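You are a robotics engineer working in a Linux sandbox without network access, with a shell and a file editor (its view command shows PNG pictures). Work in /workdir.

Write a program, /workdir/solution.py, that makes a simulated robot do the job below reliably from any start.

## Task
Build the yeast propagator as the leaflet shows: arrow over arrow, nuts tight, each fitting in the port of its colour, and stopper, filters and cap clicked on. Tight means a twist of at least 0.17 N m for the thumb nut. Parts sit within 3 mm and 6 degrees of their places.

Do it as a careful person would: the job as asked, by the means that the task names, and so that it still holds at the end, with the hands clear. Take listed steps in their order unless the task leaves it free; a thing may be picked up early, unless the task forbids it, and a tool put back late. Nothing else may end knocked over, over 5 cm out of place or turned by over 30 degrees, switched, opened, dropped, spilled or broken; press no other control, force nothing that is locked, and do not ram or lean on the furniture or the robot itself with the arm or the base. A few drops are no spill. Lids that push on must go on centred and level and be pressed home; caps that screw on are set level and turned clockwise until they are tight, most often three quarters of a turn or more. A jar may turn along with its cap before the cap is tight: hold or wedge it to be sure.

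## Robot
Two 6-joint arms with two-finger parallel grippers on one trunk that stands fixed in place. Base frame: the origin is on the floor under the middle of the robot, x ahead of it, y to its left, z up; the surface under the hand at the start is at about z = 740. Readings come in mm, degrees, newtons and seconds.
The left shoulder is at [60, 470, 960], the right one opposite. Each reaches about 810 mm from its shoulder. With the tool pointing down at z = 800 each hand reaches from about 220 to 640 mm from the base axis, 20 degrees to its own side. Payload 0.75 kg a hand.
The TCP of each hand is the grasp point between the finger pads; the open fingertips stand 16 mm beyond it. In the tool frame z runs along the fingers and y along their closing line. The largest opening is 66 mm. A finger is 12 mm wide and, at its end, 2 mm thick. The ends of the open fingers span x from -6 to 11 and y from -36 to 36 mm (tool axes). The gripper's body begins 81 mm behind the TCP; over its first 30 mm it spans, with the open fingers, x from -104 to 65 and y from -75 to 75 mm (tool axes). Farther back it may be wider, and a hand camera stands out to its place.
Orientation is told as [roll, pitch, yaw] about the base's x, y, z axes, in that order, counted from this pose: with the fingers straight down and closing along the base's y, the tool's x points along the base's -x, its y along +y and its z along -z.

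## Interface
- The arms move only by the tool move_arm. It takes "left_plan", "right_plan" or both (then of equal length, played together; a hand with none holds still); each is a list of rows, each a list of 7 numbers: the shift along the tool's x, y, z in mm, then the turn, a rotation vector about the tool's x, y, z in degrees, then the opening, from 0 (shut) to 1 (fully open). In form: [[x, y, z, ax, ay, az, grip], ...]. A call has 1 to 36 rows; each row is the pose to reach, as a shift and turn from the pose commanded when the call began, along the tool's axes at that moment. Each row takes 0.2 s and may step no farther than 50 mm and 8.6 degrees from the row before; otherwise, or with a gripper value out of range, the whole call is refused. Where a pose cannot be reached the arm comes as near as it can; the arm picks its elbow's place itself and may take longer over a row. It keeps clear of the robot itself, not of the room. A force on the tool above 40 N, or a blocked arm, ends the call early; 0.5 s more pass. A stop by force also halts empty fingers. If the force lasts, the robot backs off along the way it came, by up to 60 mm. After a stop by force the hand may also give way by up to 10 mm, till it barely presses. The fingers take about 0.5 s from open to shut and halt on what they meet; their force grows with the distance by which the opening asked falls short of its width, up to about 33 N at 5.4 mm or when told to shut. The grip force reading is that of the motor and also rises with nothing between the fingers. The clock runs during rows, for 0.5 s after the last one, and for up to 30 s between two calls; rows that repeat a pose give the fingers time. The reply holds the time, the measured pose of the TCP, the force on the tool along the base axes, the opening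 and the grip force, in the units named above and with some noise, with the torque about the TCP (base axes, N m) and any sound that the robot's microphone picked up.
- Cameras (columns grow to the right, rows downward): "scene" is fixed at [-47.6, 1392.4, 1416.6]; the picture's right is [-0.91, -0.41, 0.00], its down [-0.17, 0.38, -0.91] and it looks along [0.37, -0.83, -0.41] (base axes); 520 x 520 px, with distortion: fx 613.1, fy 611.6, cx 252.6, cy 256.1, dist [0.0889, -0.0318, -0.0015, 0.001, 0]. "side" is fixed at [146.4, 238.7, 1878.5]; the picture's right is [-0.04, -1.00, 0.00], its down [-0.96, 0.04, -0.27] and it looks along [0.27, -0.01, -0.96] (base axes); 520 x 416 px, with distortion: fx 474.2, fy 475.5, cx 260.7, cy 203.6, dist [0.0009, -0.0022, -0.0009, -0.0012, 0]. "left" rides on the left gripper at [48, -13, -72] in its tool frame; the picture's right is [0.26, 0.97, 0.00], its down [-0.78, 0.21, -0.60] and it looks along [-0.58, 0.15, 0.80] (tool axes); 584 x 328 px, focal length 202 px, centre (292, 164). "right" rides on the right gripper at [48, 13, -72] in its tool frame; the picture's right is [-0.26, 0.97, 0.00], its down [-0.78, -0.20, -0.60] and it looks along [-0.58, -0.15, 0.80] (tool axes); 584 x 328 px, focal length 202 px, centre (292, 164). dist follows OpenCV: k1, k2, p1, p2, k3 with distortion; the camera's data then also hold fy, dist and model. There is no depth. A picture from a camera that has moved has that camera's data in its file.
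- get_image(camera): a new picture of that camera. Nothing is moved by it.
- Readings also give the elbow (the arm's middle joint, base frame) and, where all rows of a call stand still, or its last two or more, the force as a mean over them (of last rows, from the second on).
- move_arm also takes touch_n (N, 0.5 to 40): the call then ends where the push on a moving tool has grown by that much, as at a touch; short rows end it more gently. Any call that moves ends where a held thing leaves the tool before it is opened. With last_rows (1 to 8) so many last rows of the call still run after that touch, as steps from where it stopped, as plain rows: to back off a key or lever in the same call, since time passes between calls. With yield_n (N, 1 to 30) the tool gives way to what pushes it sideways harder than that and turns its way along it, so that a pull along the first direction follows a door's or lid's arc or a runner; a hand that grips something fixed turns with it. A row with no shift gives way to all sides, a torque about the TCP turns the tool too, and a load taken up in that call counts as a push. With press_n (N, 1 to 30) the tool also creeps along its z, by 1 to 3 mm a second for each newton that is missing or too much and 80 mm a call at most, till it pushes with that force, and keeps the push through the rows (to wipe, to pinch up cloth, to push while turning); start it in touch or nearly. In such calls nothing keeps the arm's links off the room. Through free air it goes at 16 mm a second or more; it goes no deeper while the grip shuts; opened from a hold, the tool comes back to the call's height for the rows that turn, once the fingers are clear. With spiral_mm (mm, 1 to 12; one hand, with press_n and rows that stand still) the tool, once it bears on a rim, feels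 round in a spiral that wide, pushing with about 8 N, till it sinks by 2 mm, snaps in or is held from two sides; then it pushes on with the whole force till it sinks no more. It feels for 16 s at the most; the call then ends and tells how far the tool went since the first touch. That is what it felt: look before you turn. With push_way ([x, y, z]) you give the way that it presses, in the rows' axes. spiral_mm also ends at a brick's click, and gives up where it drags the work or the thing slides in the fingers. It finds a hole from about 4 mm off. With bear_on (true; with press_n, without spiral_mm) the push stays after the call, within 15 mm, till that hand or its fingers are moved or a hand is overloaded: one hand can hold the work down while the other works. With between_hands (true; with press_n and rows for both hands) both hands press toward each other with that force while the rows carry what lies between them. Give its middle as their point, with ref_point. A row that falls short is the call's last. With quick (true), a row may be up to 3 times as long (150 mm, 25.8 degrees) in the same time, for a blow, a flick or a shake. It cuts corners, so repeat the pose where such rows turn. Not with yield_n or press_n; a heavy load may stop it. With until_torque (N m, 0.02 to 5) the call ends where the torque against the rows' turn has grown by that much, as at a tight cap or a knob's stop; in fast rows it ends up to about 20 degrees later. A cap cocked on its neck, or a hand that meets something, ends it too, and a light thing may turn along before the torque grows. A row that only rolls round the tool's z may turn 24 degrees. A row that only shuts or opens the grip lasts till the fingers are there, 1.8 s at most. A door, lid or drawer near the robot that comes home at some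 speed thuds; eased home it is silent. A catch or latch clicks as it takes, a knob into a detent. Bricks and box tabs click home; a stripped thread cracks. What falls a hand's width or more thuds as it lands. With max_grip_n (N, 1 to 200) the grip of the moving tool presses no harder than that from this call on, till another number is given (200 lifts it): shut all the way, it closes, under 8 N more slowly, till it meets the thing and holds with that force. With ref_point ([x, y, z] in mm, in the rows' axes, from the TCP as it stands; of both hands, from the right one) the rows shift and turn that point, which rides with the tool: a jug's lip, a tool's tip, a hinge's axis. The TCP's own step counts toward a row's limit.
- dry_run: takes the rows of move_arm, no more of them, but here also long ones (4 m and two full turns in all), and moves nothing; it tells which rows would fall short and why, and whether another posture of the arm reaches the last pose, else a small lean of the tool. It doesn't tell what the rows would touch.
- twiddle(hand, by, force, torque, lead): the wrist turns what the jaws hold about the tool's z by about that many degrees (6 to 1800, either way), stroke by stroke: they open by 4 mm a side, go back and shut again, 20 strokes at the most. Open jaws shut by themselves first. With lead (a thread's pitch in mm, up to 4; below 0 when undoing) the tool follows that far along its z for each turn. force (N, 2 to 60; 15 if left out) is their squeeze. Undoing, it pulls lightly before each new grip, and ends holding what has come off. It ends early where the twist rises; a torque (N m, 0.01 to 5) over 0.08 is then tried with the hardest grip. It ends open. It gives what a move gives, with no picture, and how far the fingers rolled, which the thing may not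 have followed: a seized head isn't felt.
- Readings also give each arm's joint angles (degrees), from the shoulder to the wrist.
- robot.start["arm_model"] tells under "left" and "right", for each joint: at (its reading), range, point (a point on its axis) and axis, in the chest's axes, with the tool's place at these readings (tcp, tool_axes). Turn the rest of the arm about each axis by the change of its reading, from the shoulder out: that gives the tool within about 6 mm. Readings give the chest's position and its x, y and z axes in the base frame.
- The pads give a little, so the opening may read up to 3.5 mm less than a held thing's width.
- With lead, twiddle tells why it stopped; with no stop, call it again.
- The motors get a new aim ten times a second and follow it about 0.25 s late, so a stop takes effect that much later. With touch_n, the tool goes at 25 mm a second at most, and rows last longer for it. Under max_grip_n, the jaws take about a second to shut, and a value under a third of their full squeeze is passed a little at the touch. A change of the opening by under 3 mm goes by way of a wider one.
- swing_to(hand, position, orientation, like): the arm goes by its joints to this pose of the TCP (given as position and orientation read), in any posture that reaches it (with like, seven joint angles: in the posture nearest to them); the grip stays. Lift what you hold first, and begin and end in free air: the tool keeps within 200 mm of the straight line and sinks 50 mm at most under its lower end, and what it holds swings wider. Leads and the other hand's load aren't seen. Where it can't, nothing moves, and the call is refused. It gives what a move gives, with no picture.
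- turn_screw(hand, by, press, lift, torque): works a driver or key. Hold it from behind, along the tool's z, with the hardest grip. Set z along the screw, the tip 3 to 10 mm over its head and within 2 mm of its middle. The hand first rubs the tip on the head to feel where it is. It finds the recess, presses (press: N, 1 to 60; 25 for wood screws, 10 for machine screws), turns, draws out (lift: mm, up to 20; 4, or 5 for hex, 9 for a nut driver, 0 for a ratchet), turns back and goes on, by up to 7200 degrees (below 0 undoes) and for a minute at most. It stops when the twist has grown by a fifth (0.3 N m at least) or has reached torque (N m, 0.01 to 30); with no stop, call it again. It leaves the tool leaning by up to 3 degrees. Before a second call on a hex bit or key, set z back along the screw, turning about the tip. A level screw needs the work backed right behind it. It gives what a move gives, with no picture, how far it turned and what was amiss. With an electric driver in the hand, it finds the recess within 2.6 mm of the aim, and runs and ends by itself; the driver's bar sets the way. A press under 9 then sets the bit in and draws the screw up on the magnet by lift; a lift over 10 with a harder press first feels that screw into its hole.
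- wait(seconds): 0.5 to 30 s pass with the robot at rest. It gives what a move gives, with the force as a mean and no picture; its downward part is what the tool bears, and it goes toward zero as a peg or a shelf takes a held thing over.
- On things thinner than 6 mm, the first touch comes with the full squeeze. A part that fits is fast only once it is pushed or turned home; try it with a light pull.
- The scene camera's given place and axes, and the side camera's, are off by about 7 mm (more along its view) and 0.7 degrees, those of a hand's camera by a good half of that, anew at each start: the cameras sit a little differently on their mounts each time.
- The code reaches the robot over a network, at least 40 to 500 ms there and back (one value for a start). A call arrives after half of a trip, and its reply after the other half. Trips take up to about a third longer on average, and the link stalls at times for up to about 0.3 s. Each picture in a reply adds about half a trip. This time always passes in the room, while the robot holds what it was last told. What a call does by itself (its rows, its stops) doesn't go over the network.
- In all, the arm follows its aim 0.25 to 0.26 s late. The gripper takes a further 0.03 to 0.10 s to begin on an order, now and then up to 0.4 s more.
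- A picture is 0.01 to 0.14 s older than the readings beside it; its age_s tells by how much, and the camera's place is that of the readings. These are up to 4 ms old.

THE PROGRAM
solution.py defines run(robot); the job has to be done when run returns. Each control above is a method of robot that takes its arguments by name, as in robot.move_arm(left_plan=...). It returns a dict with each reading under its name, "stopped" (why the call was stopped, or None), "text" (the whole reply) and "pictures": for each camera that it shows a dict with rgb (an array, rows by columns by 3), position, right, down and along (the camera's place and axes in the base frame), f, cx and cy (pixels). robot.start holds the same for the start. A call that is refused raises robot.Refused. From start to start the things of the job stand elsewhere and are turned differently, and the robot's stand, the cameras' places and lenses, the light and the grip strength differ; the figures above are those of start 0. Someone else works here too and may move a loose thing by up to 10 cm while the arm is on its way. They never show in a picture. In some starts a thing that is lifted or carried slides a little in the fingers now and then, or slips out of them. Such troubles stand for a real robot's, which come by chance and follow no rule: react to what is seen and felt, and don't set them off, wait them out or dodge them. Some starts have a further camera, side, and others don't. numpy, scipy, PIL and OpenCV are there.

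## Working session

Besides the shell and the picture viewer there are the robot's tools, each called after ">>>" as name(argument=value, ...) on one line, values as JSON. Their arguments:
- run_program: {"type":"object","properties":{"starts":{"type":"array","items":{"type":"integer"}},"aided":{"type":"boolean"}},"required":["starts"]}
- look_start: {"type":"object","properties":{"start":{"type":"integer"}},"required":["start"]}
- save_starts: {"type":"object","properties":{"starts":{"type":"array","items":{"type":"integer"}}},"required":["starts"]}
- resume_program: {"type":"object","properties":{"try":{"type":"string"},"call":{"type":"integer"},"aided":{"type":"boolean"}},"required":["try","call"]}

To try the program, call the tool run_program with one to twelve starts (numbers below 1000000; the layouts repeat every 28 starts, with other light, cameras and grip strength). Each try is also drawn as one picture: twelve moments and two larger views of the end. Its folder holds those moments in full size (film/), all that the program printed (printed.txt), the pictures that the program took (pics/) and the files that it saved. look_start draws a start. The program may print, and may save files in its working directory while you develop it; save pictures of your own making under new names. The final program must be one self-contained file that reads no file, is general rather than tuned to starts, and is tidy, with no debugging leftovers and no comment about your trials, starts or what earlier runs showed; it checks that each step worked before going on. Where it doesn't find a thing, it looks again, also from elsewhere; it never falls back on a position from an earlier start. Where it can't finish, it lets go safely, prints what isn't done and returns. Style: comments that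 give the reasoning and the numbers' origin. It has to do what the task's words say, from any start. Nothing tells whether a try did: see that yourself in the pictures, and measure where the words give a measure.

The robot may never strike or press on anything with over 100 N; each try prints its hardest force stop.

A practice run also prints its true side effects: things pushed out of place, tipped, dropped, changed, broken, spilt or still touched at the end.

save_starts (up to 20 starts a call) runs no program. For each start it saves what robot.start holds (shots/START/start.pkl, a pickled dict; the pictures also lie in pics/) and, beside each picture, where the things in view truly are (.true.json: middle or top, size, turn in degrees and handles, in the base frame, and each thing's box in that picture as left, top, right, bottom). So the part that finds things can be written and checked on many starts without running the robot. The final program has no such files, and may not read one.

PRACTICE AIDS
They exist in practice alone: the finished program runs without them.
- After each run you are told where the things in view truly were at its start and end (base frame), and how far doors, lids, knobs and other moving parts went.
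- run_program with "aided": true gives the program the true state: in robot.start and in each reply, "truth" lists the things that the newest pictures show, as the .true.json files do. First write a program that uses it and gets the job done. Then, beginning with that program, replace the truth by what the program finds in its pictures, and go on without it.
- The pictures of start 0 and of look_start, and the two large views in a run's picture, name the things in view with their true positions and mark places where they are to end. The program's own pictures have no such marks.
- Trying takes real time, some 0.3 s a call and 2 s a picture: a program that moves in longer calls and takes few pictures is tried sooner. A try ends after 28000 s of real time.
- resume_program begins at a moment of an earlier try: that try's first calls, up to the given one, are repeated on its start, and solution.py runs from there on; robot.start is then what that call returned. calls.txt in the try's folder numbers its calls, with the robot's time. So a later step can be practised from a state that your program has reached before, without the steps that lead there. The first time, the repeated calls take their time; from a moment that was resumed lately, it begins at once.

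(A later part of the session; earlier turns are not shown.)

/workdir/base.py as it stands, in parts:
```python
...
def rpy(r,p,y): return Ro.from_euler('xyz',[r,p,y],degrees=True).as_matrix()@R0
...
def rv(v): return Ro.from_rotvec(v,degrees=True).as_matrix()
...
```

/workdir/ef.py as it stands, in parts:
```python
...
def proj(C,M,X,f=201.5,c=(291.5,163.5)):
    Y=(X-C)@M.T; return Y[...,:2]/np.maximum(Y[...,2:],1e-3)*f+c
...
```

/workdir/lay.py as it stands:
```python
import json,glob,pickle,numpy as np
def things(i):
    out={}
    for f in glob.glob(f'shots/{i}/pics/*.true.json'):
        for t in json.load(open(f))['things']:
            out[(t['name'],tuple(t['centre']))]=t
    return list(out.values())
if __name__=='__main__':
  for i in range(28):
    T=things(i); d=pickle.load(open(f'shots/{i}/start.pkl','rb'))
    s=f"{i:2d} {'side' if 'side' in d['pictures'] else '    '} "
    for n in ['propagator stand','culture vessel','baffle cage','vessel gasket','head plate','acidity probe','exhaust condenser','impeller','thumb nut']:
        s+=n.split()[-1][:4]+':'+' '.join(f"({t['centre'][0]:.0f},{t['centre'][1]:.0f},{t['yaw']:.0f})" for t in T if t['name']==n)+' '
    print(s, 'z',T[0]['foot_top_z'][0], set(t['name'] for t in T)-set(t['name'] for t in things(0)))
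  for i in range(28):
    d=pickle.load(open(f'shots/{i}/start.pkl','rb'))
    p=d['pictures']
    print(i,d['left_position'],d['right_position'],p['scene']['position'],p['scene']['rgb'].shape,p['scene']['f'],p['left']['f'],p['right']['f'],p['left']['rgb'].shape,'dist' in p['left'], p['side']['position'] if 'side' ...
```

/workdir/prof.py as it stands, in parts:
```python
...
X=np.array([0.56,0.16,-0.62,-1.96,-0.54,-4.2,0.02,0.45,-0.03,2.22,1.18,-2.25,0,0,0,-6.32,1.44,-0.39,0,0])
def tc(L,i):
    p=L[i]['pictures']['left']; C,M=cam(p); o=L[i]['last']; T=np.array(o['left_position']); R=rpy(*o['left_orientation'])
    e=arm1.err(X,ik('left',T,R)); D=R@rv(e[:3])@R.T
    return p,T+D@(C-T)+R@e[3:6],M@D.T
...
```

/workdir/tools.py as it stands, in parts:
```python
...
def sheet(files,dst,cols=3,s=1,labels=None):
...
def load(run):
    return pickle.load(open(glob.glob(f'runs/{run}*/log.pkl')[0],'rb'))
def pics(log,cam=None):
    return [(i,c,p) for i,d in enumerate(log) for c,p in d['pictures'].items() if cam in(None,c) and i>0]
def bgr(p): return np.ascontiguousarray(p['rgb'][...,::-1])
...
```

View /workdir/v/s0.png

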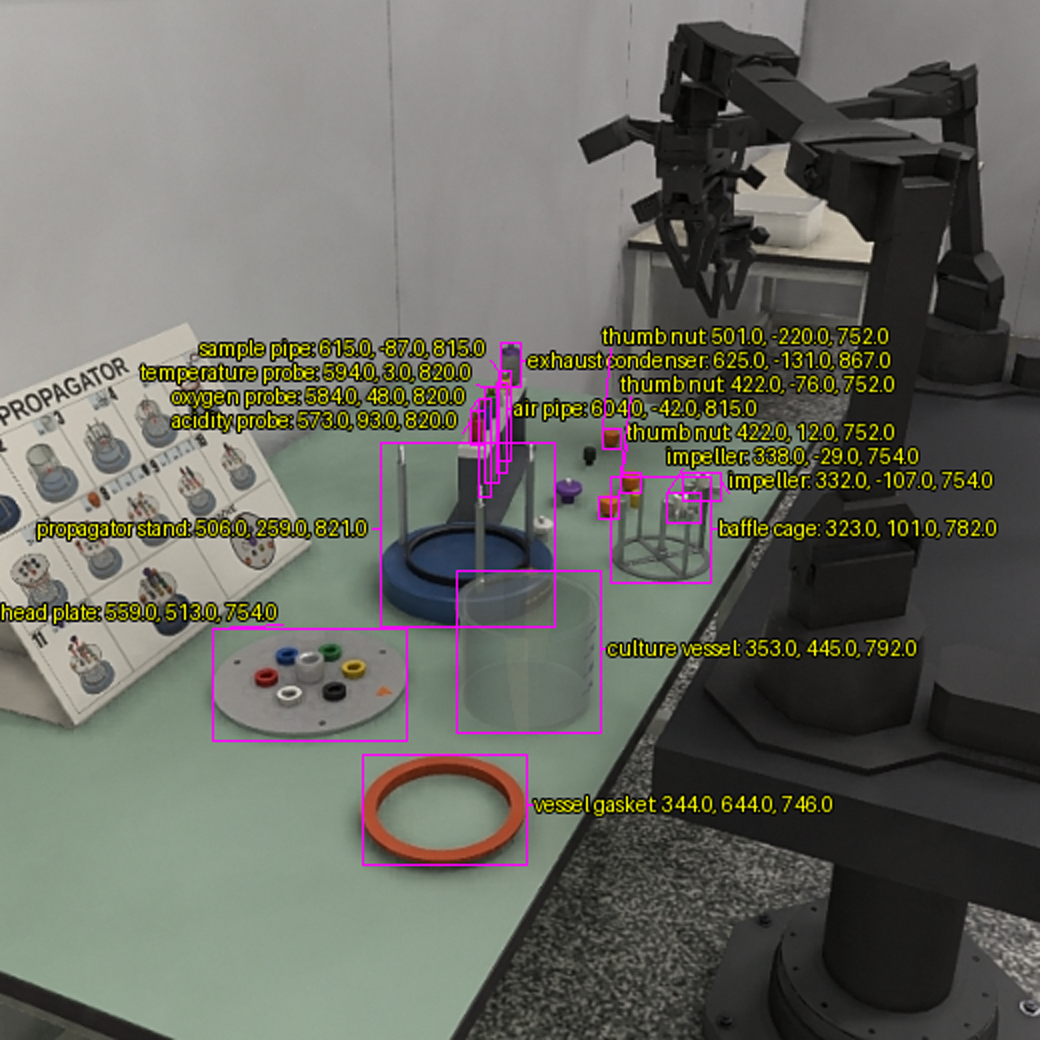

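View /workdir/v/s1.png

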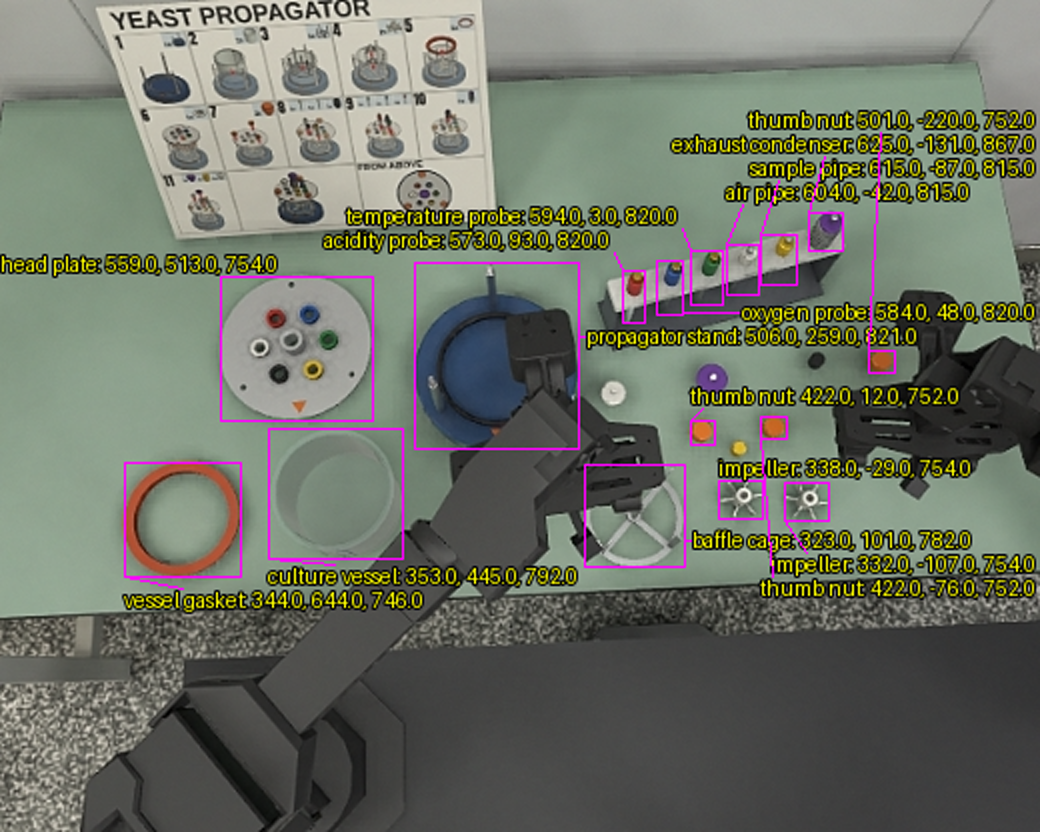

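```bash
cd /workdir; python lay.py; cat runs/005_start0/solution.py | sed -n '/^def run/,$p'; cat runs/007_start0/solution.py | sed -n '/^def run/,$p'
```

```text
 0 side stan:(506,259,-90) vess:(353,445,-90) cage:(323,101,-88) gask:(344,644,-73) plat:(559,513,-85) prob:(573,93,-77) cond:(625,-131,-77) impe:(338,-29,-86) (332,-107,-102) nut:(422,12,7) (422,-76,-9) (501,-220,8)  z 740.0 set()
 1 side stan:(532,326,-86) vess:(370,542,-95) cage:(330,179,-79) gask:(372,726,-85) plat:(559,592,-91) prob:(630,150,-100) cond:(588,-76,-100) impe:(316,64,-91) (308,-6,-91) nut:(397,54,1) (509,38,-10) (352,-68,24)  z 740.0 set()
 2 side stan:(524,157,-88) vess:(342,353,-88) cage:(314,64,-91) gask:(331,564,-83) plat:(552,470,-86) prob:(606,-65,-71) cond:(680,-283,-71) impe:(329,-150,-124) (315,-254,-78) nut:(280,-58,-1) (342,-58,-21) (414,-185,22)  z 740.0 set()
 3 side stan:(526,255,-90) vess:(354,458,-95) cage:(316,182,-91) gask:(343,645,-84) plat:(554,522,-89) prob:(551,26,-60) cond:(664,-175,-60) impe:(402,47,-61) (308,-56,-92) nut:(293,84,31) (430,-59,7) (400,-197,11)  z 740.0 set()
 4 side stan:(490,250,-90) vess:(347,458,-85) cage:(347,80,-90) gask:(341,664,-85) plat:(537,556,-91) prob:(564,88,-86) cond:(582,-141,-86) impe:(298,-30,-113) (280,-135,-90) nut:(394,-45,-2) (337,-105,23) (396,-135,-29)  z 740.0 set()
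 5 side stan:(527,230,-86) vess:(347,458,-97) cage:(333,118,-80) gask:(331,650,-91) plat:(548,535,-93) prob:(607,70,-95) cond:(586,-159,-95) impe:(285,-53,-98) (332,-165,-79) nut:(367,-36,-38) (418,-10,15) (407,-81,0)  z 740.0 set()
 6 side stan:(537,240,-89) vess:(351,445,-97) cage:(353,87,-90) gask:(357,640,-91) plat:(544,549,-87) prob:(561,73,-73) cond:(630,-146,-73) impe:(287,-39,-84) (302,-148,-55) nut:(386,-23,14) (409,-90,6) (490,-186,7)  z 740.0 set()
 7 side stan:(490,150,-90) vess:(341,338,-92) cage:(347,-20,-90) gask:(328,544,-91) plat:(547,435,-83) prob:(656,-35,-102) cond:(609,-260,-102) impe:(309,-135,-108) (309,-224,-72) nut:(390,-146,1) (368,-201,17) (353,-290,-31)  z 740.0 set()
 8 side stan:(522,145,-92) vess:(370,364,-90) cage:(335,-11,-93) gask:(354,573,-105) plat:(559,429,-92) prob:(648,-17,-93) cond:(636,-247,-93) impe:(316,-123,-90) (295,-259,-87) nut:(402,-111,-4) (401,-212,-27) (385,-272,18)  z 740.0 set()
 9 side stan:(490,150,-90) vess:(351,351,-93) cage:(316,53,-89) gask:(343,530,-89) plat:(548,422,-86) prob:(609,-2,-86) cond:(624,-231,-86) impe:(321,-130,-85) (317,-200,-92) nut:(312,-59,-8) (413,-105,-21) (428,-173,-18)  z 740.0 set()
10 side stan:(490,150,-90) vess:(339,350,-97) cage:(333,-24,-87) gask:(345,534,-86) plat:(551,380,-97) prob:(652,-50,-105) cond:(593,-272,-105) impe:(295,-165,-89) (320,-272,-95) nut:(382,-125,-8) (513,-180,8) (391,-290,-6)  z 740.0 set()
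11 side stan:(535,251,-89) vess:(343,428,-84) cage:(336,129,-81) gask:(335,632,-98) plat:(540,557,-86) prob:(565,78,-76) cond:(620,-145,-76) impe:(330,-49,-100) (330,-152,-65) nut:(403,-15,18) (338,15,-5) (424,-105,-3)  z 740.0 set()
12 side stan:(531,241,-82) vess:(330,423,-91) cage:(330,95,-108) gask:(484,695,-95) plat:(554,485,-97) prob:(614,20,-102) cond:(565,-205,-102) impe:(330,-49,-87) (280,-164,-86) nut:(402,-29,-10) (392,-105,0) (337,-160,-17)  z 740.0 set()
13 side stan:(490,150,-90) vess:(352,363,-88) cage:(347,-20,-90) gask:(364,577,-92) plat:(554,423,-87) prob:(637,-45,-111) cond:(555,-260,-111) impe:(309,-132,-108) (295,-268,-107) nut:(419,-118,17) (399,-215,-18) (475,-298,38)  z 740.0 set()
14 side stan:(521,253,-90) vess:(336,446,-88) cage:(329,91,-81) gask:(338,612,-92) plat:(550,550,-95) prob:(613,24,-98) cond:(581,-203,-98) impe:(330,-56,-103) (306,-142,-63) nut:(400,-24,11) (407,-103,-17) (485,-198,37)  z 740.0 set()
15 side stan:(462,257,-91) vess:(357,459,-86) cage:(347,80,-90) gask:(354,632,-87) plat:(554,546,-88) prob:(549,80,-77) cond:(600,-144,-77) impe:(292,-45,-88) (324,-124,-96) nut:(399,-42,-17) (392,-107,20) (332,-188,-37)  z 740.0 set()
16 side stan:(482,256,-89) vess:(350,454,-93) cage:(318,74,-88) gask:(344,666,-101) plat:(547,579,-91) prob:(572,39,-82) cond:(605,-188,-82) impe:(335,-43,-83) (328,-115,-94) nut:(398,-20,-8) (424,-67,-4) (424,-201,-37)  z 740.0 set()
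17 side stan:(490,250,-90) vess:(348,440,-93) cage:(329,75,-89) gask:(334,623,-98) plat:(559,491,-92) prob:(600,98,-86) cond:(617,-132,-86) impe:(284,-32,-79) (316,-130,-70) nut:(399,-37,23) (432,-148,0) (472,-193,-22)  z 740.0 set()
18 side stan:(500,254,-90) vess:(357,444,-86) cage:(347,80,-90) gask:(347,642,-74) plat:(558,516,-86) prob:(589,22,-93) cond:(575,-207,-93) impe:(292,-54,-76) (324,-176,-125) nut:(405,-34,18) (362,-93,26) (433,-197,-16)  z 740.0 set()
19 side stan:(490,150,-90) vess:(342,350,-100) cage:(342,-24,-91) gask:(344,533,-108) plat:(548,430,-87) prob:(663,-45,-94) cond:(647,-275,-94) impe:(312,-155,-112) (302,-240,-96) nut:(407,-135,15) (429,-211,-20) (372,-201,5)  z 740.0 set()
20 side stan:(490,250,-90) vess:(371,455,-89) cage:(343,72,-88) gask:(351,630,-89) plat:(556,548,-91) prob:(579,96,-72) cond:(649,-123,-72) impe:(320,-33,-89) (282,-106,-87) nut:(376,-44,3) (339,-108,-18) (410,-121,31)  z 740.0 set()
21 side stan:(515,253,-89) vess:(350,450,-91) cage:(348,71,-92) gask:(329,645,-94) plat:(548,544,-87) prob:(543,42,-84) cond:(569,-186,-84) impe:(301,-52,-85) (307,-141,-60) nut:(425,-49,-7) (407,-118,6) (428,-186,-26)  z 740.0 set()
22 side stan:(526,336,-89) vess:(330,521,-96) cage:(332,223,-87) gask:(336,712,-80) plat:(542,643,-95) prob:(619,158,-101) cond:(577,-68,-101) impe:(297,48,-117) (292,-50,-78) nut:(379,64,10) (307,116,18) (377,-76,14)  z 740.0 set()
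23 side stan:(530,243,-96) vess:(323,458,-93) cage:(336,120,-89) gask:(336,651,-100) plat:(559,509,-94) prob:(584,79,-91) cond:(580,-151,-91) impe:(311,-36,-78) (318,-174,-105) nut:(432,-57,-6) (384,2,-13) (377,-94,-27)  z 740.0 set()
24 side stan:(526,242,-91) vess:(334,337,-87) cage:(338,159,-86) gask:(340,610,-104) plat:(557,538,-90) prob:(600,17,-98) cond:(567,-211,-98) impe:(303,14,-114) (304,-136,-116) nut:(377,3,22) (386,-51,39) (380,-130,21)  z 740.0 set()
25 side stan:(490,150,-90) vess:(335,351,-90) cage:(356,-26,-95) gask:(344,530,-93) plat:(542,479,-95) prob:(590,-55,-78) cond:(637,-280,-78) impe:(336,-156,-90) (315,-244,-110) nut:(424,-141,1) (399,-203,-4) (487,-289,-6)  z 740.0 set()
26 side stan:(530,141,-82) vess:(331,211,-90) cage:(327,-7,-90) gask:(327,448,-95) plat:(553,405,-96) prob:(679,-50,-112) cond:(594,-264,-112) impe:(301,-124,-67) (283,-229,-88) nut:(378,-114,3) (514,-166,-26) (400,-229,-35)  z 740.0 set()
27 side stan:(490,150,-90) vess:(328,360,-91) cage:(317,36,-89) gask:(337,543,-88) plat:(546,451,-95) prob:(652,-63,-99) cond:(614,-290,-99) impe:(314,-147,-111) (285,-239,-86) nut:(297,-60,3) (412,-153,-20) (347,-267,6)  z 740.0 set()
0 [286.2, 209.0, 1124.6] [335.7, -108.2, 1001.7] [ -47.6 1392.4 1416.6] (520, 520, 3) 613.1 201.5 201.5 (328, 584, 3) False [ 146.4  238.7 1878.5]
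1 [293.6, 197.9, 1103.2] [348.3, -50.9, 1000.8] [-266.7 -340.2 1158.2] (520, 520, 3) 522.1 201.5 201.5 (328, 584, 3) False [ 205.7  402.  1903.3]
2 [339.7, 96.5, 1002.1] [371.1, -189.7, 1002.7] [-120.8 1347.2 1428.5] (520, 520, 3) 604.6 201.5 201.5 (328, 584, 3) False [  -2.7   38.7 2254.4]
3 [319.3, 151.0, 1064.6] [342.2, -83.3, 1001.8] [ 126.9 1195.3 1167.6] (520, 520, 3) 569.0 201.5 201.5 (328, 584, 3) False [ 194.8  168.4 1925.2]
4 [313.6, 162.4, 1047.5] [283.4, -53.7, 1057.7] [ 191.  -664.1 1152.4] (520, 520, 3) 396.3 201.5 201.5 (328, 584, 3) False [-158.4  285.8 2180.3]
5 [354.9, 220.4, 1070.6] [262.8, -119.6, 1087.2] [-232.  -431.6 1242.5] (520, 520, 3) 502.1 201.5 201.5 (328, 584, 3) False [ 131.8  307.3 1891.2]
6 [323.2, 141.6, 1002.0] [279.7, -71.0, 1069.4] [ 107.8 -617.  1228.6] (520, 520, 3) 562.6 201.5 201.5 (328, 584, 3) False [ 117.   201.6 1864.4]
7 [326.9, 133.8, 1002.4] [322.6, -142.3, 1002.9] [  52.5 -762.8 1122.6] (520, 520, 3) 607.7 201.5 201.5 (328, 584, 3) False [ -50.1  368.1 2196.8]
8 [277.3, 79.5, 1053.3] [322.9, -142.0, 1002.8] [-304.4 -513.8 1199.2] (520, 520, 3) 525.2 201.5 201.5 (328, 584, 3) False [ 236.9   97.7 1944.1]
9 [337.0, 104.3, 1001.6] [312.1, -165.1, 1046.7] [ 194.7 -737.8 1207.6] (520, 520, 3) 407.7 201.5 201.5 (328, 584, 3) False [  57.8  139.7 1833.4]
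10 [281.1, 65.9, 1063.0] [378.7, -174.3, 1002.3] [ 153.3 -758.  1186.9] (520, 520, 3) 597.6 201.5 201.5 (328, 584, 3) False [ 212.8  153.1 1900.5]
11 [366.1, 200.2, 1029.5] [337.5, -99.0, 1001.8] [ -90.  1393.1 1477.4] (520, 520, 3) 659.1 201.5 201.5 (328, 584, 3) False [ 212.   189.1 1916.6]
12 [326.7, 133.9, 1002.0] [277.3, -80.3, 1052.7] [ 159.5 1250.9 1091.6] (520, 520, 3) 609.4 201.5 201.5 (328, 584, 3) False [-135.    48.8 2189.3]
13 [330.9, 123.2, 1001.9] [365.3, -201.1, 1022.8] [ 174.6 1060.9 1320.2] (520, 520, 3) 523.1 201.5 201.5 (328, 584, 3) False [-1.100e+00  7.050e+01  1.859e+03]
14 [377.9, 176.4, 1002.6] [341.0, -88.6, 1022.7] [  -7.7 1101.5 1145.5] (520, 520, 3) 407.9 201.5 201.5 (328, 584, 3) False [ 235.7  199.9 1916.2]
15 [296.0, 194.4, 1096.1] [326.3, -133.3, 1002.1] [ 104.6 -992.9 1230.8] (520, 520, 3) 701.7 201.5 201.5 (328, 584, 3) False [  37.1  323.6 2202.8]
16 [304.8, 178.8, 1105.4] [344.5, -75.2, 1001.2] [-248.1 -435.6 1278.5] (520, 520, 3) 509.7 201.5 201.5 (328, 584, 3) False [   6.1  305.3 1867.3]
17 [291.1, 200.9, 1104.9] [339.9, -92.1, 1001.3] [  22.3 1480.5 1338.6] (520, 520, 3) 701.7 201.5 201.5 (328, 584, 3) False [ 123.5  290.2 1906.2]
18 [323.0, 143.6, 1039.8] [320.4, -147.4, 1065.7] [-253.2 -458.5 1205.5] (520, 520, 3) 505.3 201.5 201.5 (328, 584, 3) False [ 191.3   13.7 1890.4]
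19 [331.3, 121.9, 1001.6] [302.9, -181.1, 1084.1] [  -69.9 -1044.8  1350.5] (520, 520, 3) 694.1 201.5 201.5 (328, 584, 3) False [ 183.7  165.3 1929.3]
20 [309.9, 170.0, 1061.2] [276.1, -83.7, 1054.6] [  208.  -1012.3  1213.3] (520, 520, 3) 701.7 201.5 201.5 (328, 584, 3) False [ 714.3  116.5 1849.1]
21 [318.5, 153.5, 1029.4] [324.8, -136.7, 1040.4] [ 155.  -678.4 1110. ] (520, 520, 3) 422.2 201.5 201.5 (328, 584, 3) False [ -50.   112.5 2191.3]
22 [398.1, 385.8, 1068.3] [345.0, -70.0, 1001.3] [-284.4 -331.2 1213. ] (520, 520, 3) 537.5 201.5 201.5 (328, 584, 3) False [  23.1  188.2 2220.7]
23 [353.2, 222.3, 1055.0] [279.5, -72.1, 1061.3] [  69.2 -660.  1156.3] (520, 520, 3) 621.5 201.5 201.5 (328, 584, 3) False [  78.3  328.2 2258. ]
24 [325.3, 138.2, 1058.8] [262.1, -121.4, 1074.0] [-274.  -508.7 1231.6] (520, 520, 3) 546.5 201.5 201.5 (328, 584, 3) False [ 136.2  251.8 1948.1]
25 [331.9, 118.7, 1001.6] [313.5, -162.7, 1066.8] [  40.4 -747.  1163. ] (520, 520, 3) 547.1 201.5 201.5 (328, 584, 3) False [  86.9  150.6 1885.5]
26 [341.0, 87.3, 1001.8] [297.9, -190.1, 1108.4] [ 171.5 1034.9 1306.5] (520, 520, 3) 572.4 201.5 201.5 (328, 584, 3) False [ -16.3  171.1 1864.9]
27 [271.4, 99.4, 1061.9] [308.1, -173.2, 1112.5] [  62.3 1013.7 1347.1] (520, 520, 3) 455.6 201.5 201.5 (328, 584, 3) False [-172.5  208.8 2178.7]
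def run(robot):
    b=Bot(robot); L='left'; R='right'
    b.swing(L,[330,300,1050],rpy(0,0,0)); b.img(L)
    b.swing(R,[330,-200,1000],rpy(0,0,0)); b.img(R)
    st=[506,259,770]; pl=[559,513,760]; ve=[353,445,800]; ga=[344,644,750]; ca=[323,101,780]
    for t,d,ti,sp in [(st,200,0,0),(st,170,0,40),(st,170,0,-40),(st,220,30,0),(st,160,0,90),(st,160,0,-90),(pl,200,0,0),(pl,100,0,0),(pl,50,0,0),(pl,50,0,60),(pl,80,20,-40),
        (pl,180,0,0),(ga,180,0,0),(ga,80,0,0),(ga,80,0,-70),(ga,180,0,0),(ve,150,0,0),(ve,80,0,0),(ve,80,0,70),(ve,150,30,0),(ve,180,0,0),(ca,200,0,0),(ca,80,0,0),(ca,80,0,50),(ca,120,30,0),(ca,220,0,0)]:
        b.view(L,t,d,ti,sp)
    b.go(L,[330,420,1050],rpy(0,0,0))
    im=[338,-29,755]; nu=[422,-76,752]; n3=[501,-220,752]
    for t,d,ti,sp in [(im,180,0,0),(im,50,0,0),(im,50,0,60),(im,60,30,0),(nu,150,0,0),(nu,45,0,0),(nu,50,30,0),([500,-10,760],60,30,0),([470,90,760],70,45,0),(nu,150,0,0),([500,-155,752],45,0,0),([500,-155,752],45,30,0),(n3,45,0,0),(n3,180,0,0),
        ([625,-131,890],90,45,0),([625,-131,890],40,45,0),([615,-87,870],40,45,0),([604,-42,870],40,55,0),([594,3,870],40,60,0),([594,3,870],130,60,0)]:
        b.view(R,t,d,ti,sp)
    b.save()
def run(robot):
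    b=Bot(robot); L='left'; R='right'
    b.swing(L,[330,300,1050],rpy(0,0,0))
    for k in range(4):
        for o in (b.last,b.img(L),b.call('wait',seconds=1)):
            if o.get('pictures'): p=o['pictures'][L]; print('   cam',p['position'],p['along'],p['age_s'],o.get('taken'))
            else: print('   tcp',o['left_position'],o['left_orientation'],o['left_joint angles'])
    b.swing(R,[330,-200,1000],rpy(0,0,0))
    H=Rz(90)@Ry(-90)@R0
    b.swing(R,[360,0,920],H)
    b.go(L,[330,60,1090],Rz(-60)@R0); b.img(L)
    for g in(1,.3):
      for sp in ((0,45,90,135,170) if g==1 else (170,90,45,0)):
        b.go(R,[360,0,920],H@Rz(sp),g=g); b.img(L)
    b.go(R,[360,-200,1000],H,g=1); b.swing(R,[330,-300,1050],rpy(0,0,0))
    # profiles with the left camera turned over
    b.go(L,[330,100,1050],rpy(0,0,0))
    for t,d,ti,sp in [([573,93,850],110,50,0),([573,93,850],70,60,0),([584,48,850],70,70,0),([584,48,850],140,50,0),([480,135,755],120,20,0),([480,135,755],55,35,0),([480,135,755],140,20,0),([485,0,755],130,30,0),([485,0,755],60,35,0),([422,12,755],130,30,0),([323,101,790],130,30,0),([323,101,790],100,45,0),([323,101,790],230,20,0)]:
        b.view(L,t,d,ti,sp)
    Rp=Ry(-25)@R0
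    b.go(L,[375,262,980],Rp,g=0); b.go(L,[375,262,780],Rp); b.img(L)
    for x in range(385,480,10): b.go(L,[x,262,780],Rp,step=5)
    b.img(L); b.go(L,[420,262,800],Rp); b.go(L,[400,262,1000],Rp)
    b.save()
```

```bash
cd /workdir; python -c "
from tools import *
L=load('007')
P=[(i,p) for i,c,p in pics(L,'left') if 15<=i<=31]
sheet([np.clip(bgr(p)*1.6,0,255).astype(np.uint8) for i,p in P],'v/a.png',3,1.1,[i for i,p in P])
print(L[0].keys())
for i,p in P: print(i,L[i]['last']['right_position'],L[i]['last']['right_orientation'],L[i]['last']['right_grip_width'])
"
```

```text
dict_keys(['stopped', 'text', 't', 'left_position', 'left_orientation', 'left_wrist_force', 'left_wrist_torque', 'left_grip_width', 'left_grasp_force', 'left_joint angles', 'left_elbow', 'right_position', 'right_orientation', 'right_wrist_force', 'right_wrist_torque', 'right_grip_width', 'right_grasp_force', 'right_joint angles', 'right_elbow', 'chest position', 'chest axes', 'arm_model', 'name', 'kw', 'cmd', 'pictures', 'last'])
15 [359.2, 0.4, 915.4] [32.1, -89.3, 57.8] 65.9
17 [357.9, -0.0, 914.3] [89.1, -44.9, 0.9] 65.9
19 [357.7, -0.4, 913.0] [89.2, 0.6, 0.2] 65.9
21 [358.1, -0.6, 913.1] [89.0, 45.7, -0.6] 65.9
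23 [359.1, -1.1, 913.5] [89.2, 58.0, -1.0] 65.9
25 [358.8, -1.2, 913.1] [89.1, 58.1, -1.0] 19.5
27 [358.4, -1.7, 911.5] [89.4, -21.2, -0.3] 19.5
29 [358.3, -1.7, 911.6] [88.9, -66.4, 0.5] 19.5
31 [358.3, -1.7, 910.9] [-88.2, -68.9, 177.8] 19.5
```

View /workdir/v/a.png

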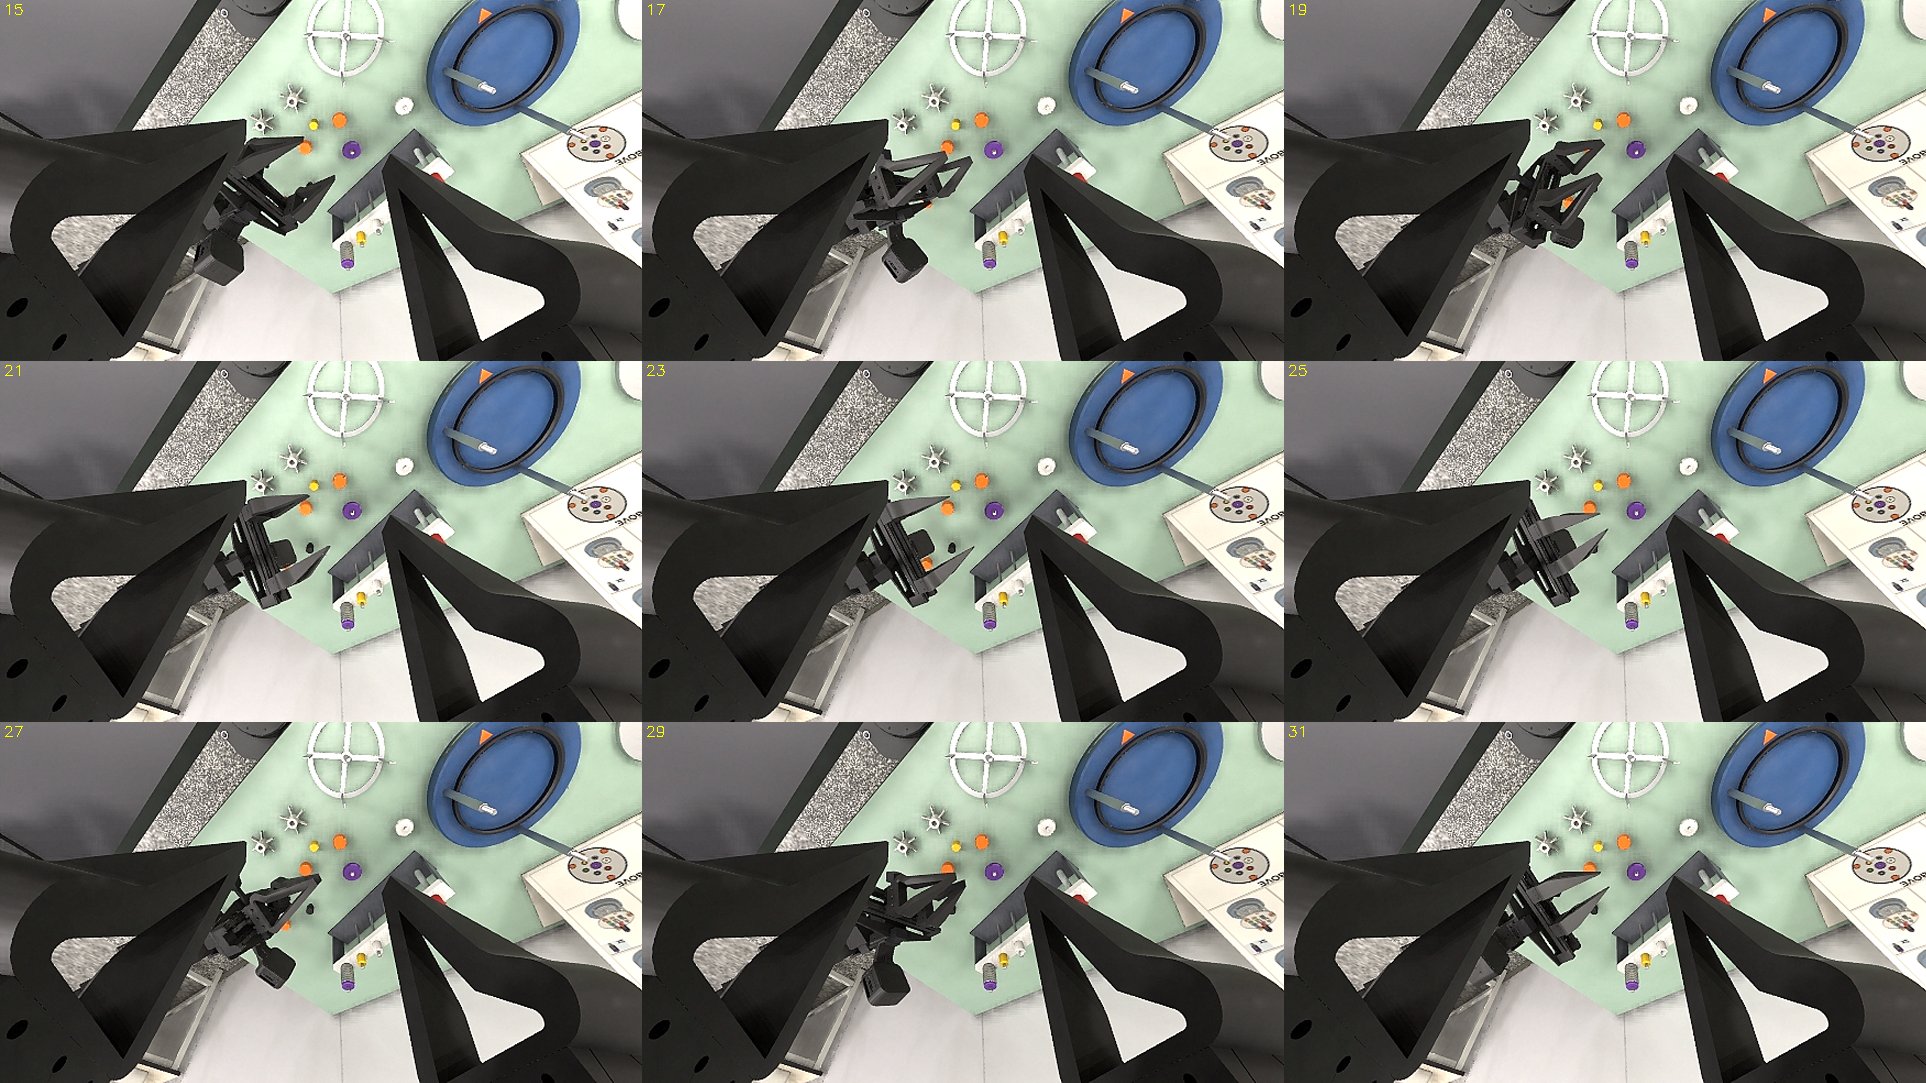

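```bash
cd /workdir; cat > t1.py <<'E'
from prof import *
L=load('007')
def plane(p,C,M,O,U,V,ur,vr,res,gain=2.2):
    u=ur[0]+(np.arange(int((ur[1]-ur[0])*res))+.5)/res; v=vr[0]+(np.arange(int((vr[1]-vr[0])*res))+.5)/res
    P=O+u[None,:,None]*U+v[:,None,None]*V
    uv=proj(C,M,P).astype(np.float32); im=cv2.remap(bgr(p),uv[...,0],uv[...,1],cv2.INTER_CUBIC)
    im=np.clip((im/255.)**.55*300,0,255).astype(np.uint8)
    for a in range(int(ur[0])//10*10+10,int(ur[1]),10):
        x=int((a-ur[0])*res); im[:,x]=im[:,x]*.7+np.array([0,70,70]); 
        if a%20==0: cv2.putText(im,str(a),(x+2,12),0,.4,(0,0,255))
    for a in range(int(vr[0])//10*10+10,int(vr[1]),10):
        y=int((a-vr[0])*res); im[y]=im[y]*.7+np.array([0,70,70])
        if a%20==0: cv2.putText(im,str(a),(2,y-2),0,.4,(0,0,255))
    return im
p=L[19]['pictures']['left']
C=np.array([48.3,-12.8,-72.5])+X[9:12]; M=np.array([[0.2559,0.9667,0],[-0.7758,0.2052,-0.5966],[-0.5767,0.1528,0.8025]])@rv(X[6:9]).T
E=np.eye(3)
ims=[plane(p,C,M,E[1]*s*33,E[0],E[2],(-60,40),(-80,30),6) for s in(1,-1)]
for i,U,off in((19,0,(0,0,0)),(15,1,(0,0,0)),(23,1,(0,0,0))):
    p,C,M=tc(L,i); o=L[i]['last']; R=rpy(*o['right_orientation'])@rv([-7.5,0,4.2]); T=np.array(o['right_position'])
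    ims.append(plane(p,C,M,T,R[:,U],R[:,2],(-120,90),(-190,40),3))
sheet(ims,'v/a.png',3,1,['']*5)
E
python t1.py
```

```text
(no output)
```

View /workdir/v/a.png

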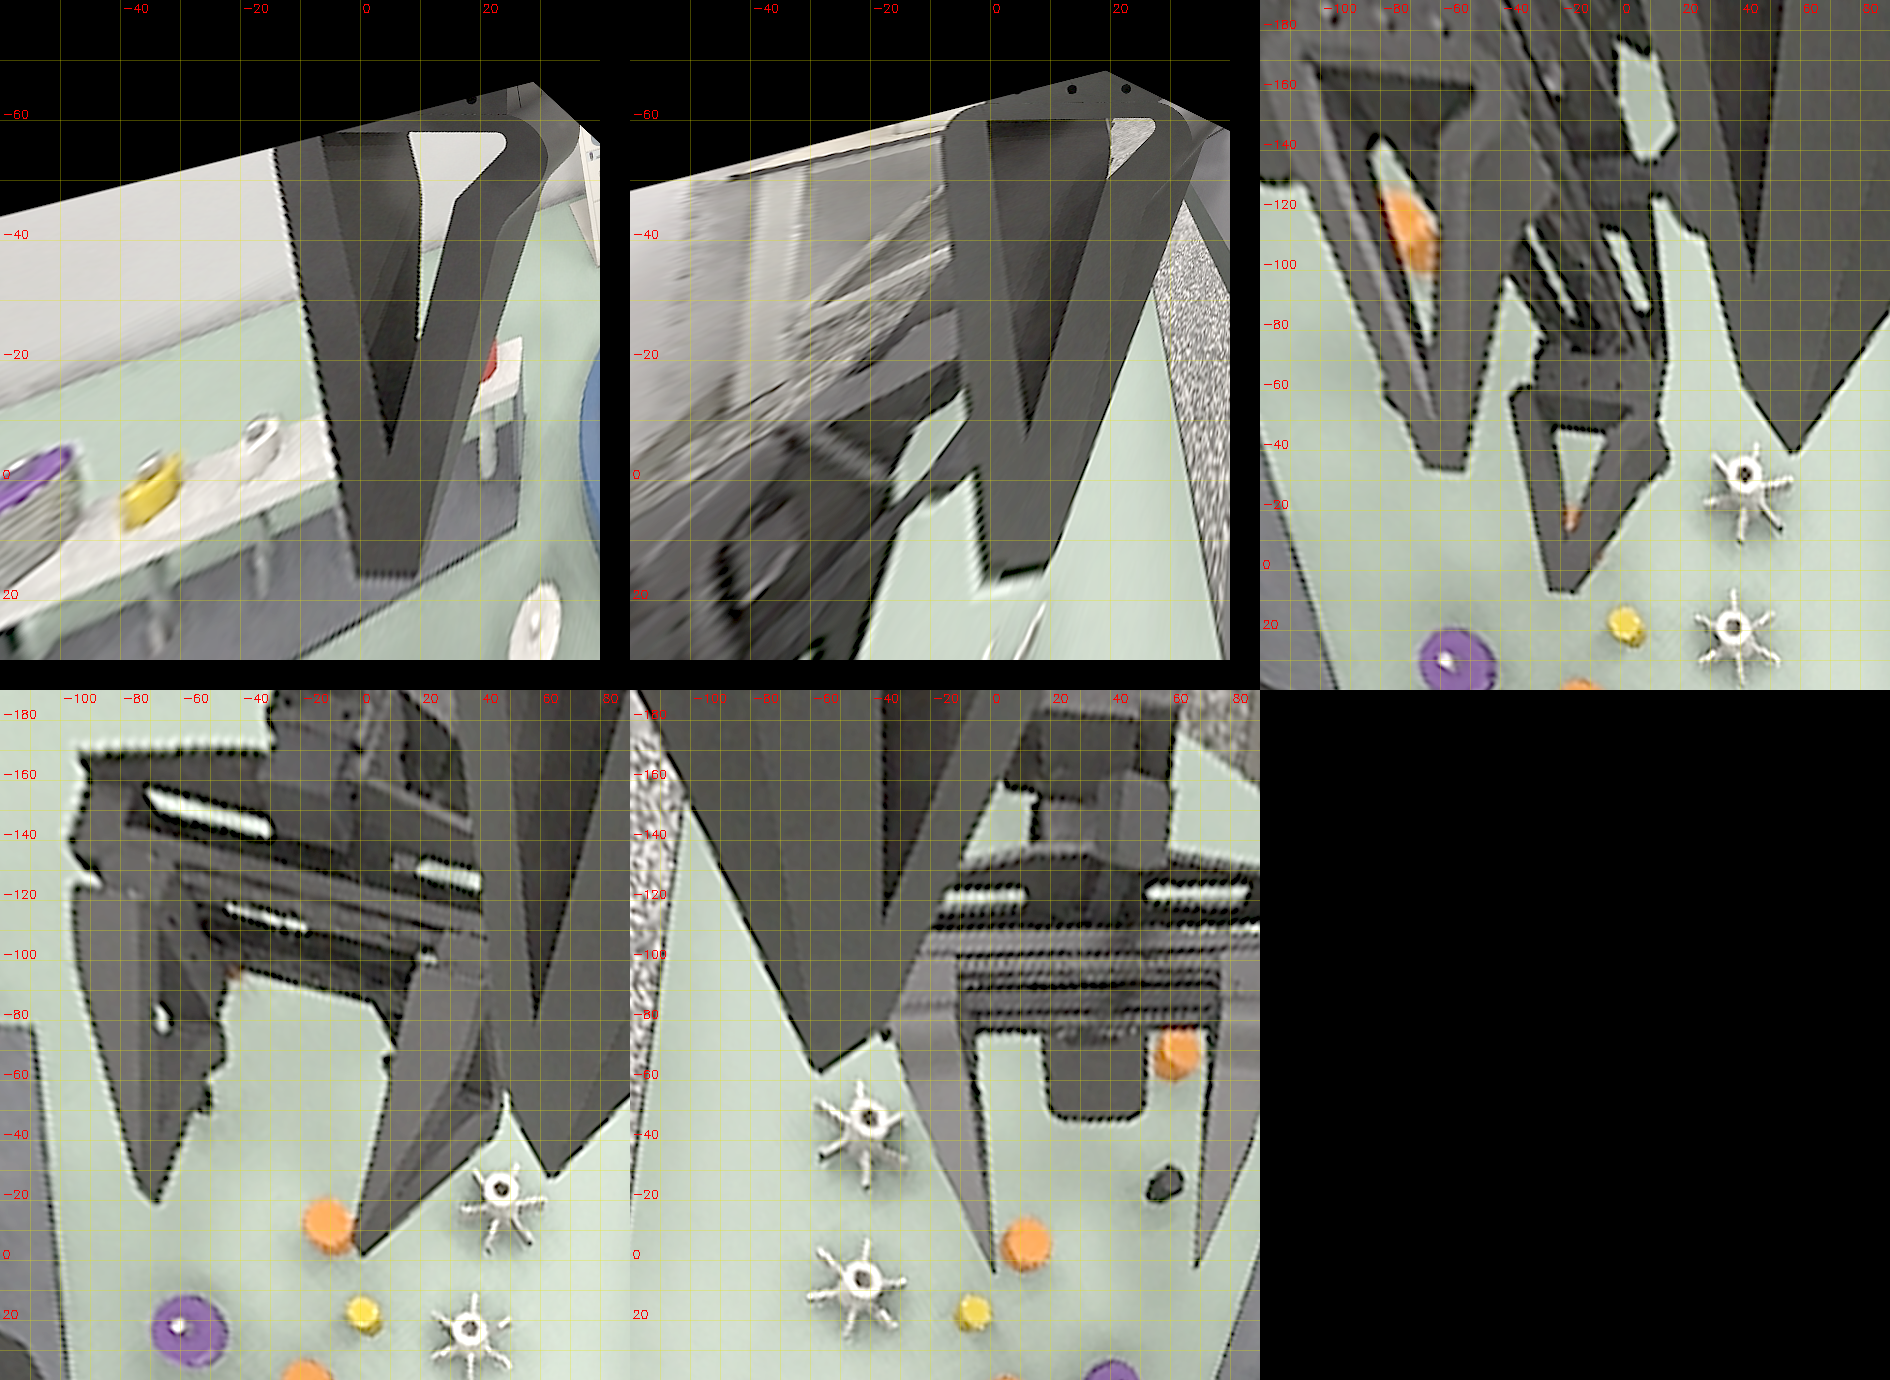

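```bash
cd /workdir; python -c "
from tools import *
ims=[];lab=[]
for i in range(0,28):
    d=pickle.load(open(f'shots/{i}/start.pkl','rb'))
    c='left' if i%2 else 'right'
    ims.append(bgr(d['pictures'][c])); lab.append(f'{i} {c}')
    if i<28: print(i,d['chest position'],[ (j['point'],j['range']) for j in d['arm_model']['left']['joints'][:1]] if 'joints' in d['arm_model']['left'] else d['arm_model']['left'].keys())
sheet(ims,'v/a.png',4,0.82,lab)
"
```

```text
0 [-0.1, -0.1, 959.9] dict_keys(['at', 'range', 'point', 'axis', 'slides', 'tcp', 'tool_axes'])
1 [0.0, -0.0, 959.9] dict_keys(['at', 'range', 'point', 'axis', 'slides', 'tcp', 'tool_axes'])
2 [-0.2, -0.1, 959.9] dict_keys(['at', 'range', 'point', 'axis', 'slides', 'tcp', 'tool_axes'])
3 [0.1, 0.2, 960.0] dict_keys(['at', 'range', 'point', 'axis', 'slides', 'tcp', 'tool_axes'])
4 [0.1, -0.1, 960.0] dict_keys(['at', 'range', 'point', 'axis', 'slides', 'tcp', 'tool_axes'])
5 [0.2, -0.0, 959.9] dict_keys(['at', 'range', 'point', 'axis', 'slides', 'tcp', 'tool_axes'])
6 [0.2, -0.0, 960.0] dict_keys(['at', 'range', 'point', 'axis', 'slides', 'tcp', 'tool_axes'])
7 [0.1, -0.1, 960.0] dict_keys(['at', 'range', 'point', 'axis', 'slides', 'tcp', 'tool_axes'])
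8 [0.1, 0.1, 960.1] dict_keys(['at', 'range', 'point', 'axis', 'slides', 'tcp', 'tool_axes'])
9 [0.0, -0.0, 960.1] dict_keys(['at', 'range', 'point', 'axis', 'slides', 'tcp', 'tool_axes'])
10 [-0.1, -0.3, 960.2] dict_keys(['at', 'range', 'point', 'axis', 'slides', 'tcp', 'tool_axes'])
11 [0.1, -0.0, 960.1] dict_keys(['at', 'range', 'point', 'axis', 'slides', 'tcp', 'tool_axes'])
12 [0.1, 0.1, 960.0] dict_keys(['at', 'range', 'point', 'axis', 'slides', 'tcp', 'tool_axes'])
13 [-0.0, -0.0, 960.0] dict_keys(['at', 'range', 'point', 'axis', 'slides', 'tcp', 'tool_axes'])
14 [0.1, -0.0, 960.1] dict_keys(['at', 'range', 'point', 'axis', 'slides', 'tcp', 'tool_axes'])
15 [-0.1, -0.1, 960.1] dict_keys(['at', 'range', 'point', 'axis', 'slides', 'tcp', 'tool_axes'])
16 [0.0, 0.2, 959.9] dict_keys(['at', 'range', 'point', 'axis', 'slides', 'tcp', 'tool_axes'])
17 [-0.1, -0.0, 959.9] dict_keys(['at', 'range', 'point', 'axis', 'slides', 'tcp', 'tool_axes'])
18 [-0.0, 0.1, 959.9] dict_keys(['at', 'range', 'point', 'axis', 'slides', 'tcp', 'tool_axes'])
19 [0.0, -0.1, 960.0] dict_keys(['at', 'range', 'point', 'axis', 'slides', 'tcp', 'tool_axes'])
20 [0.1, -0.1, 960.0] dict_keys(['at', 'range', 'point', 'axis', 'slides', 'tcp', 'tool_axes'])
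21 [0.1, 0.1, 960.0] dict_keys(['at', 'range', 'point', 'axis', 'slides', 'tcp', 'tool_axes'])
22 [-0.1, 0.1, 960.0] dict_keys(['at', 'range', 'point', 'axis', 'slides', 'tcp', 'tool_axes'])
23 [-0.0, 0.0, 960.1] dict_keys(['at', 'range', 'point', 'axis', 'slides', 'tcp', 'tool_axes'])
24 [0.1, 0.1, 960.0] dict_keys(['at', 'range', 'point', 'axis', 'slides', 'tcp', 'tool_axes'])
25 [0.1, 0.1, 960.1] dict_keys(['at', 'range', 'point', 'axis', 'slides', 'tcp', 'tool_axes'])
26 [0.1, 0.0, 960.0] dict_keys(['at', 'range', 'point', 'axis', 'slides', 'tcp', 'tool_axes'])
27 [-0.0, 0.1, 959.9] dict_keys(['at', 'range', 'point', 'axis', 'slides', 'tcp', 'tool_axes'])
```

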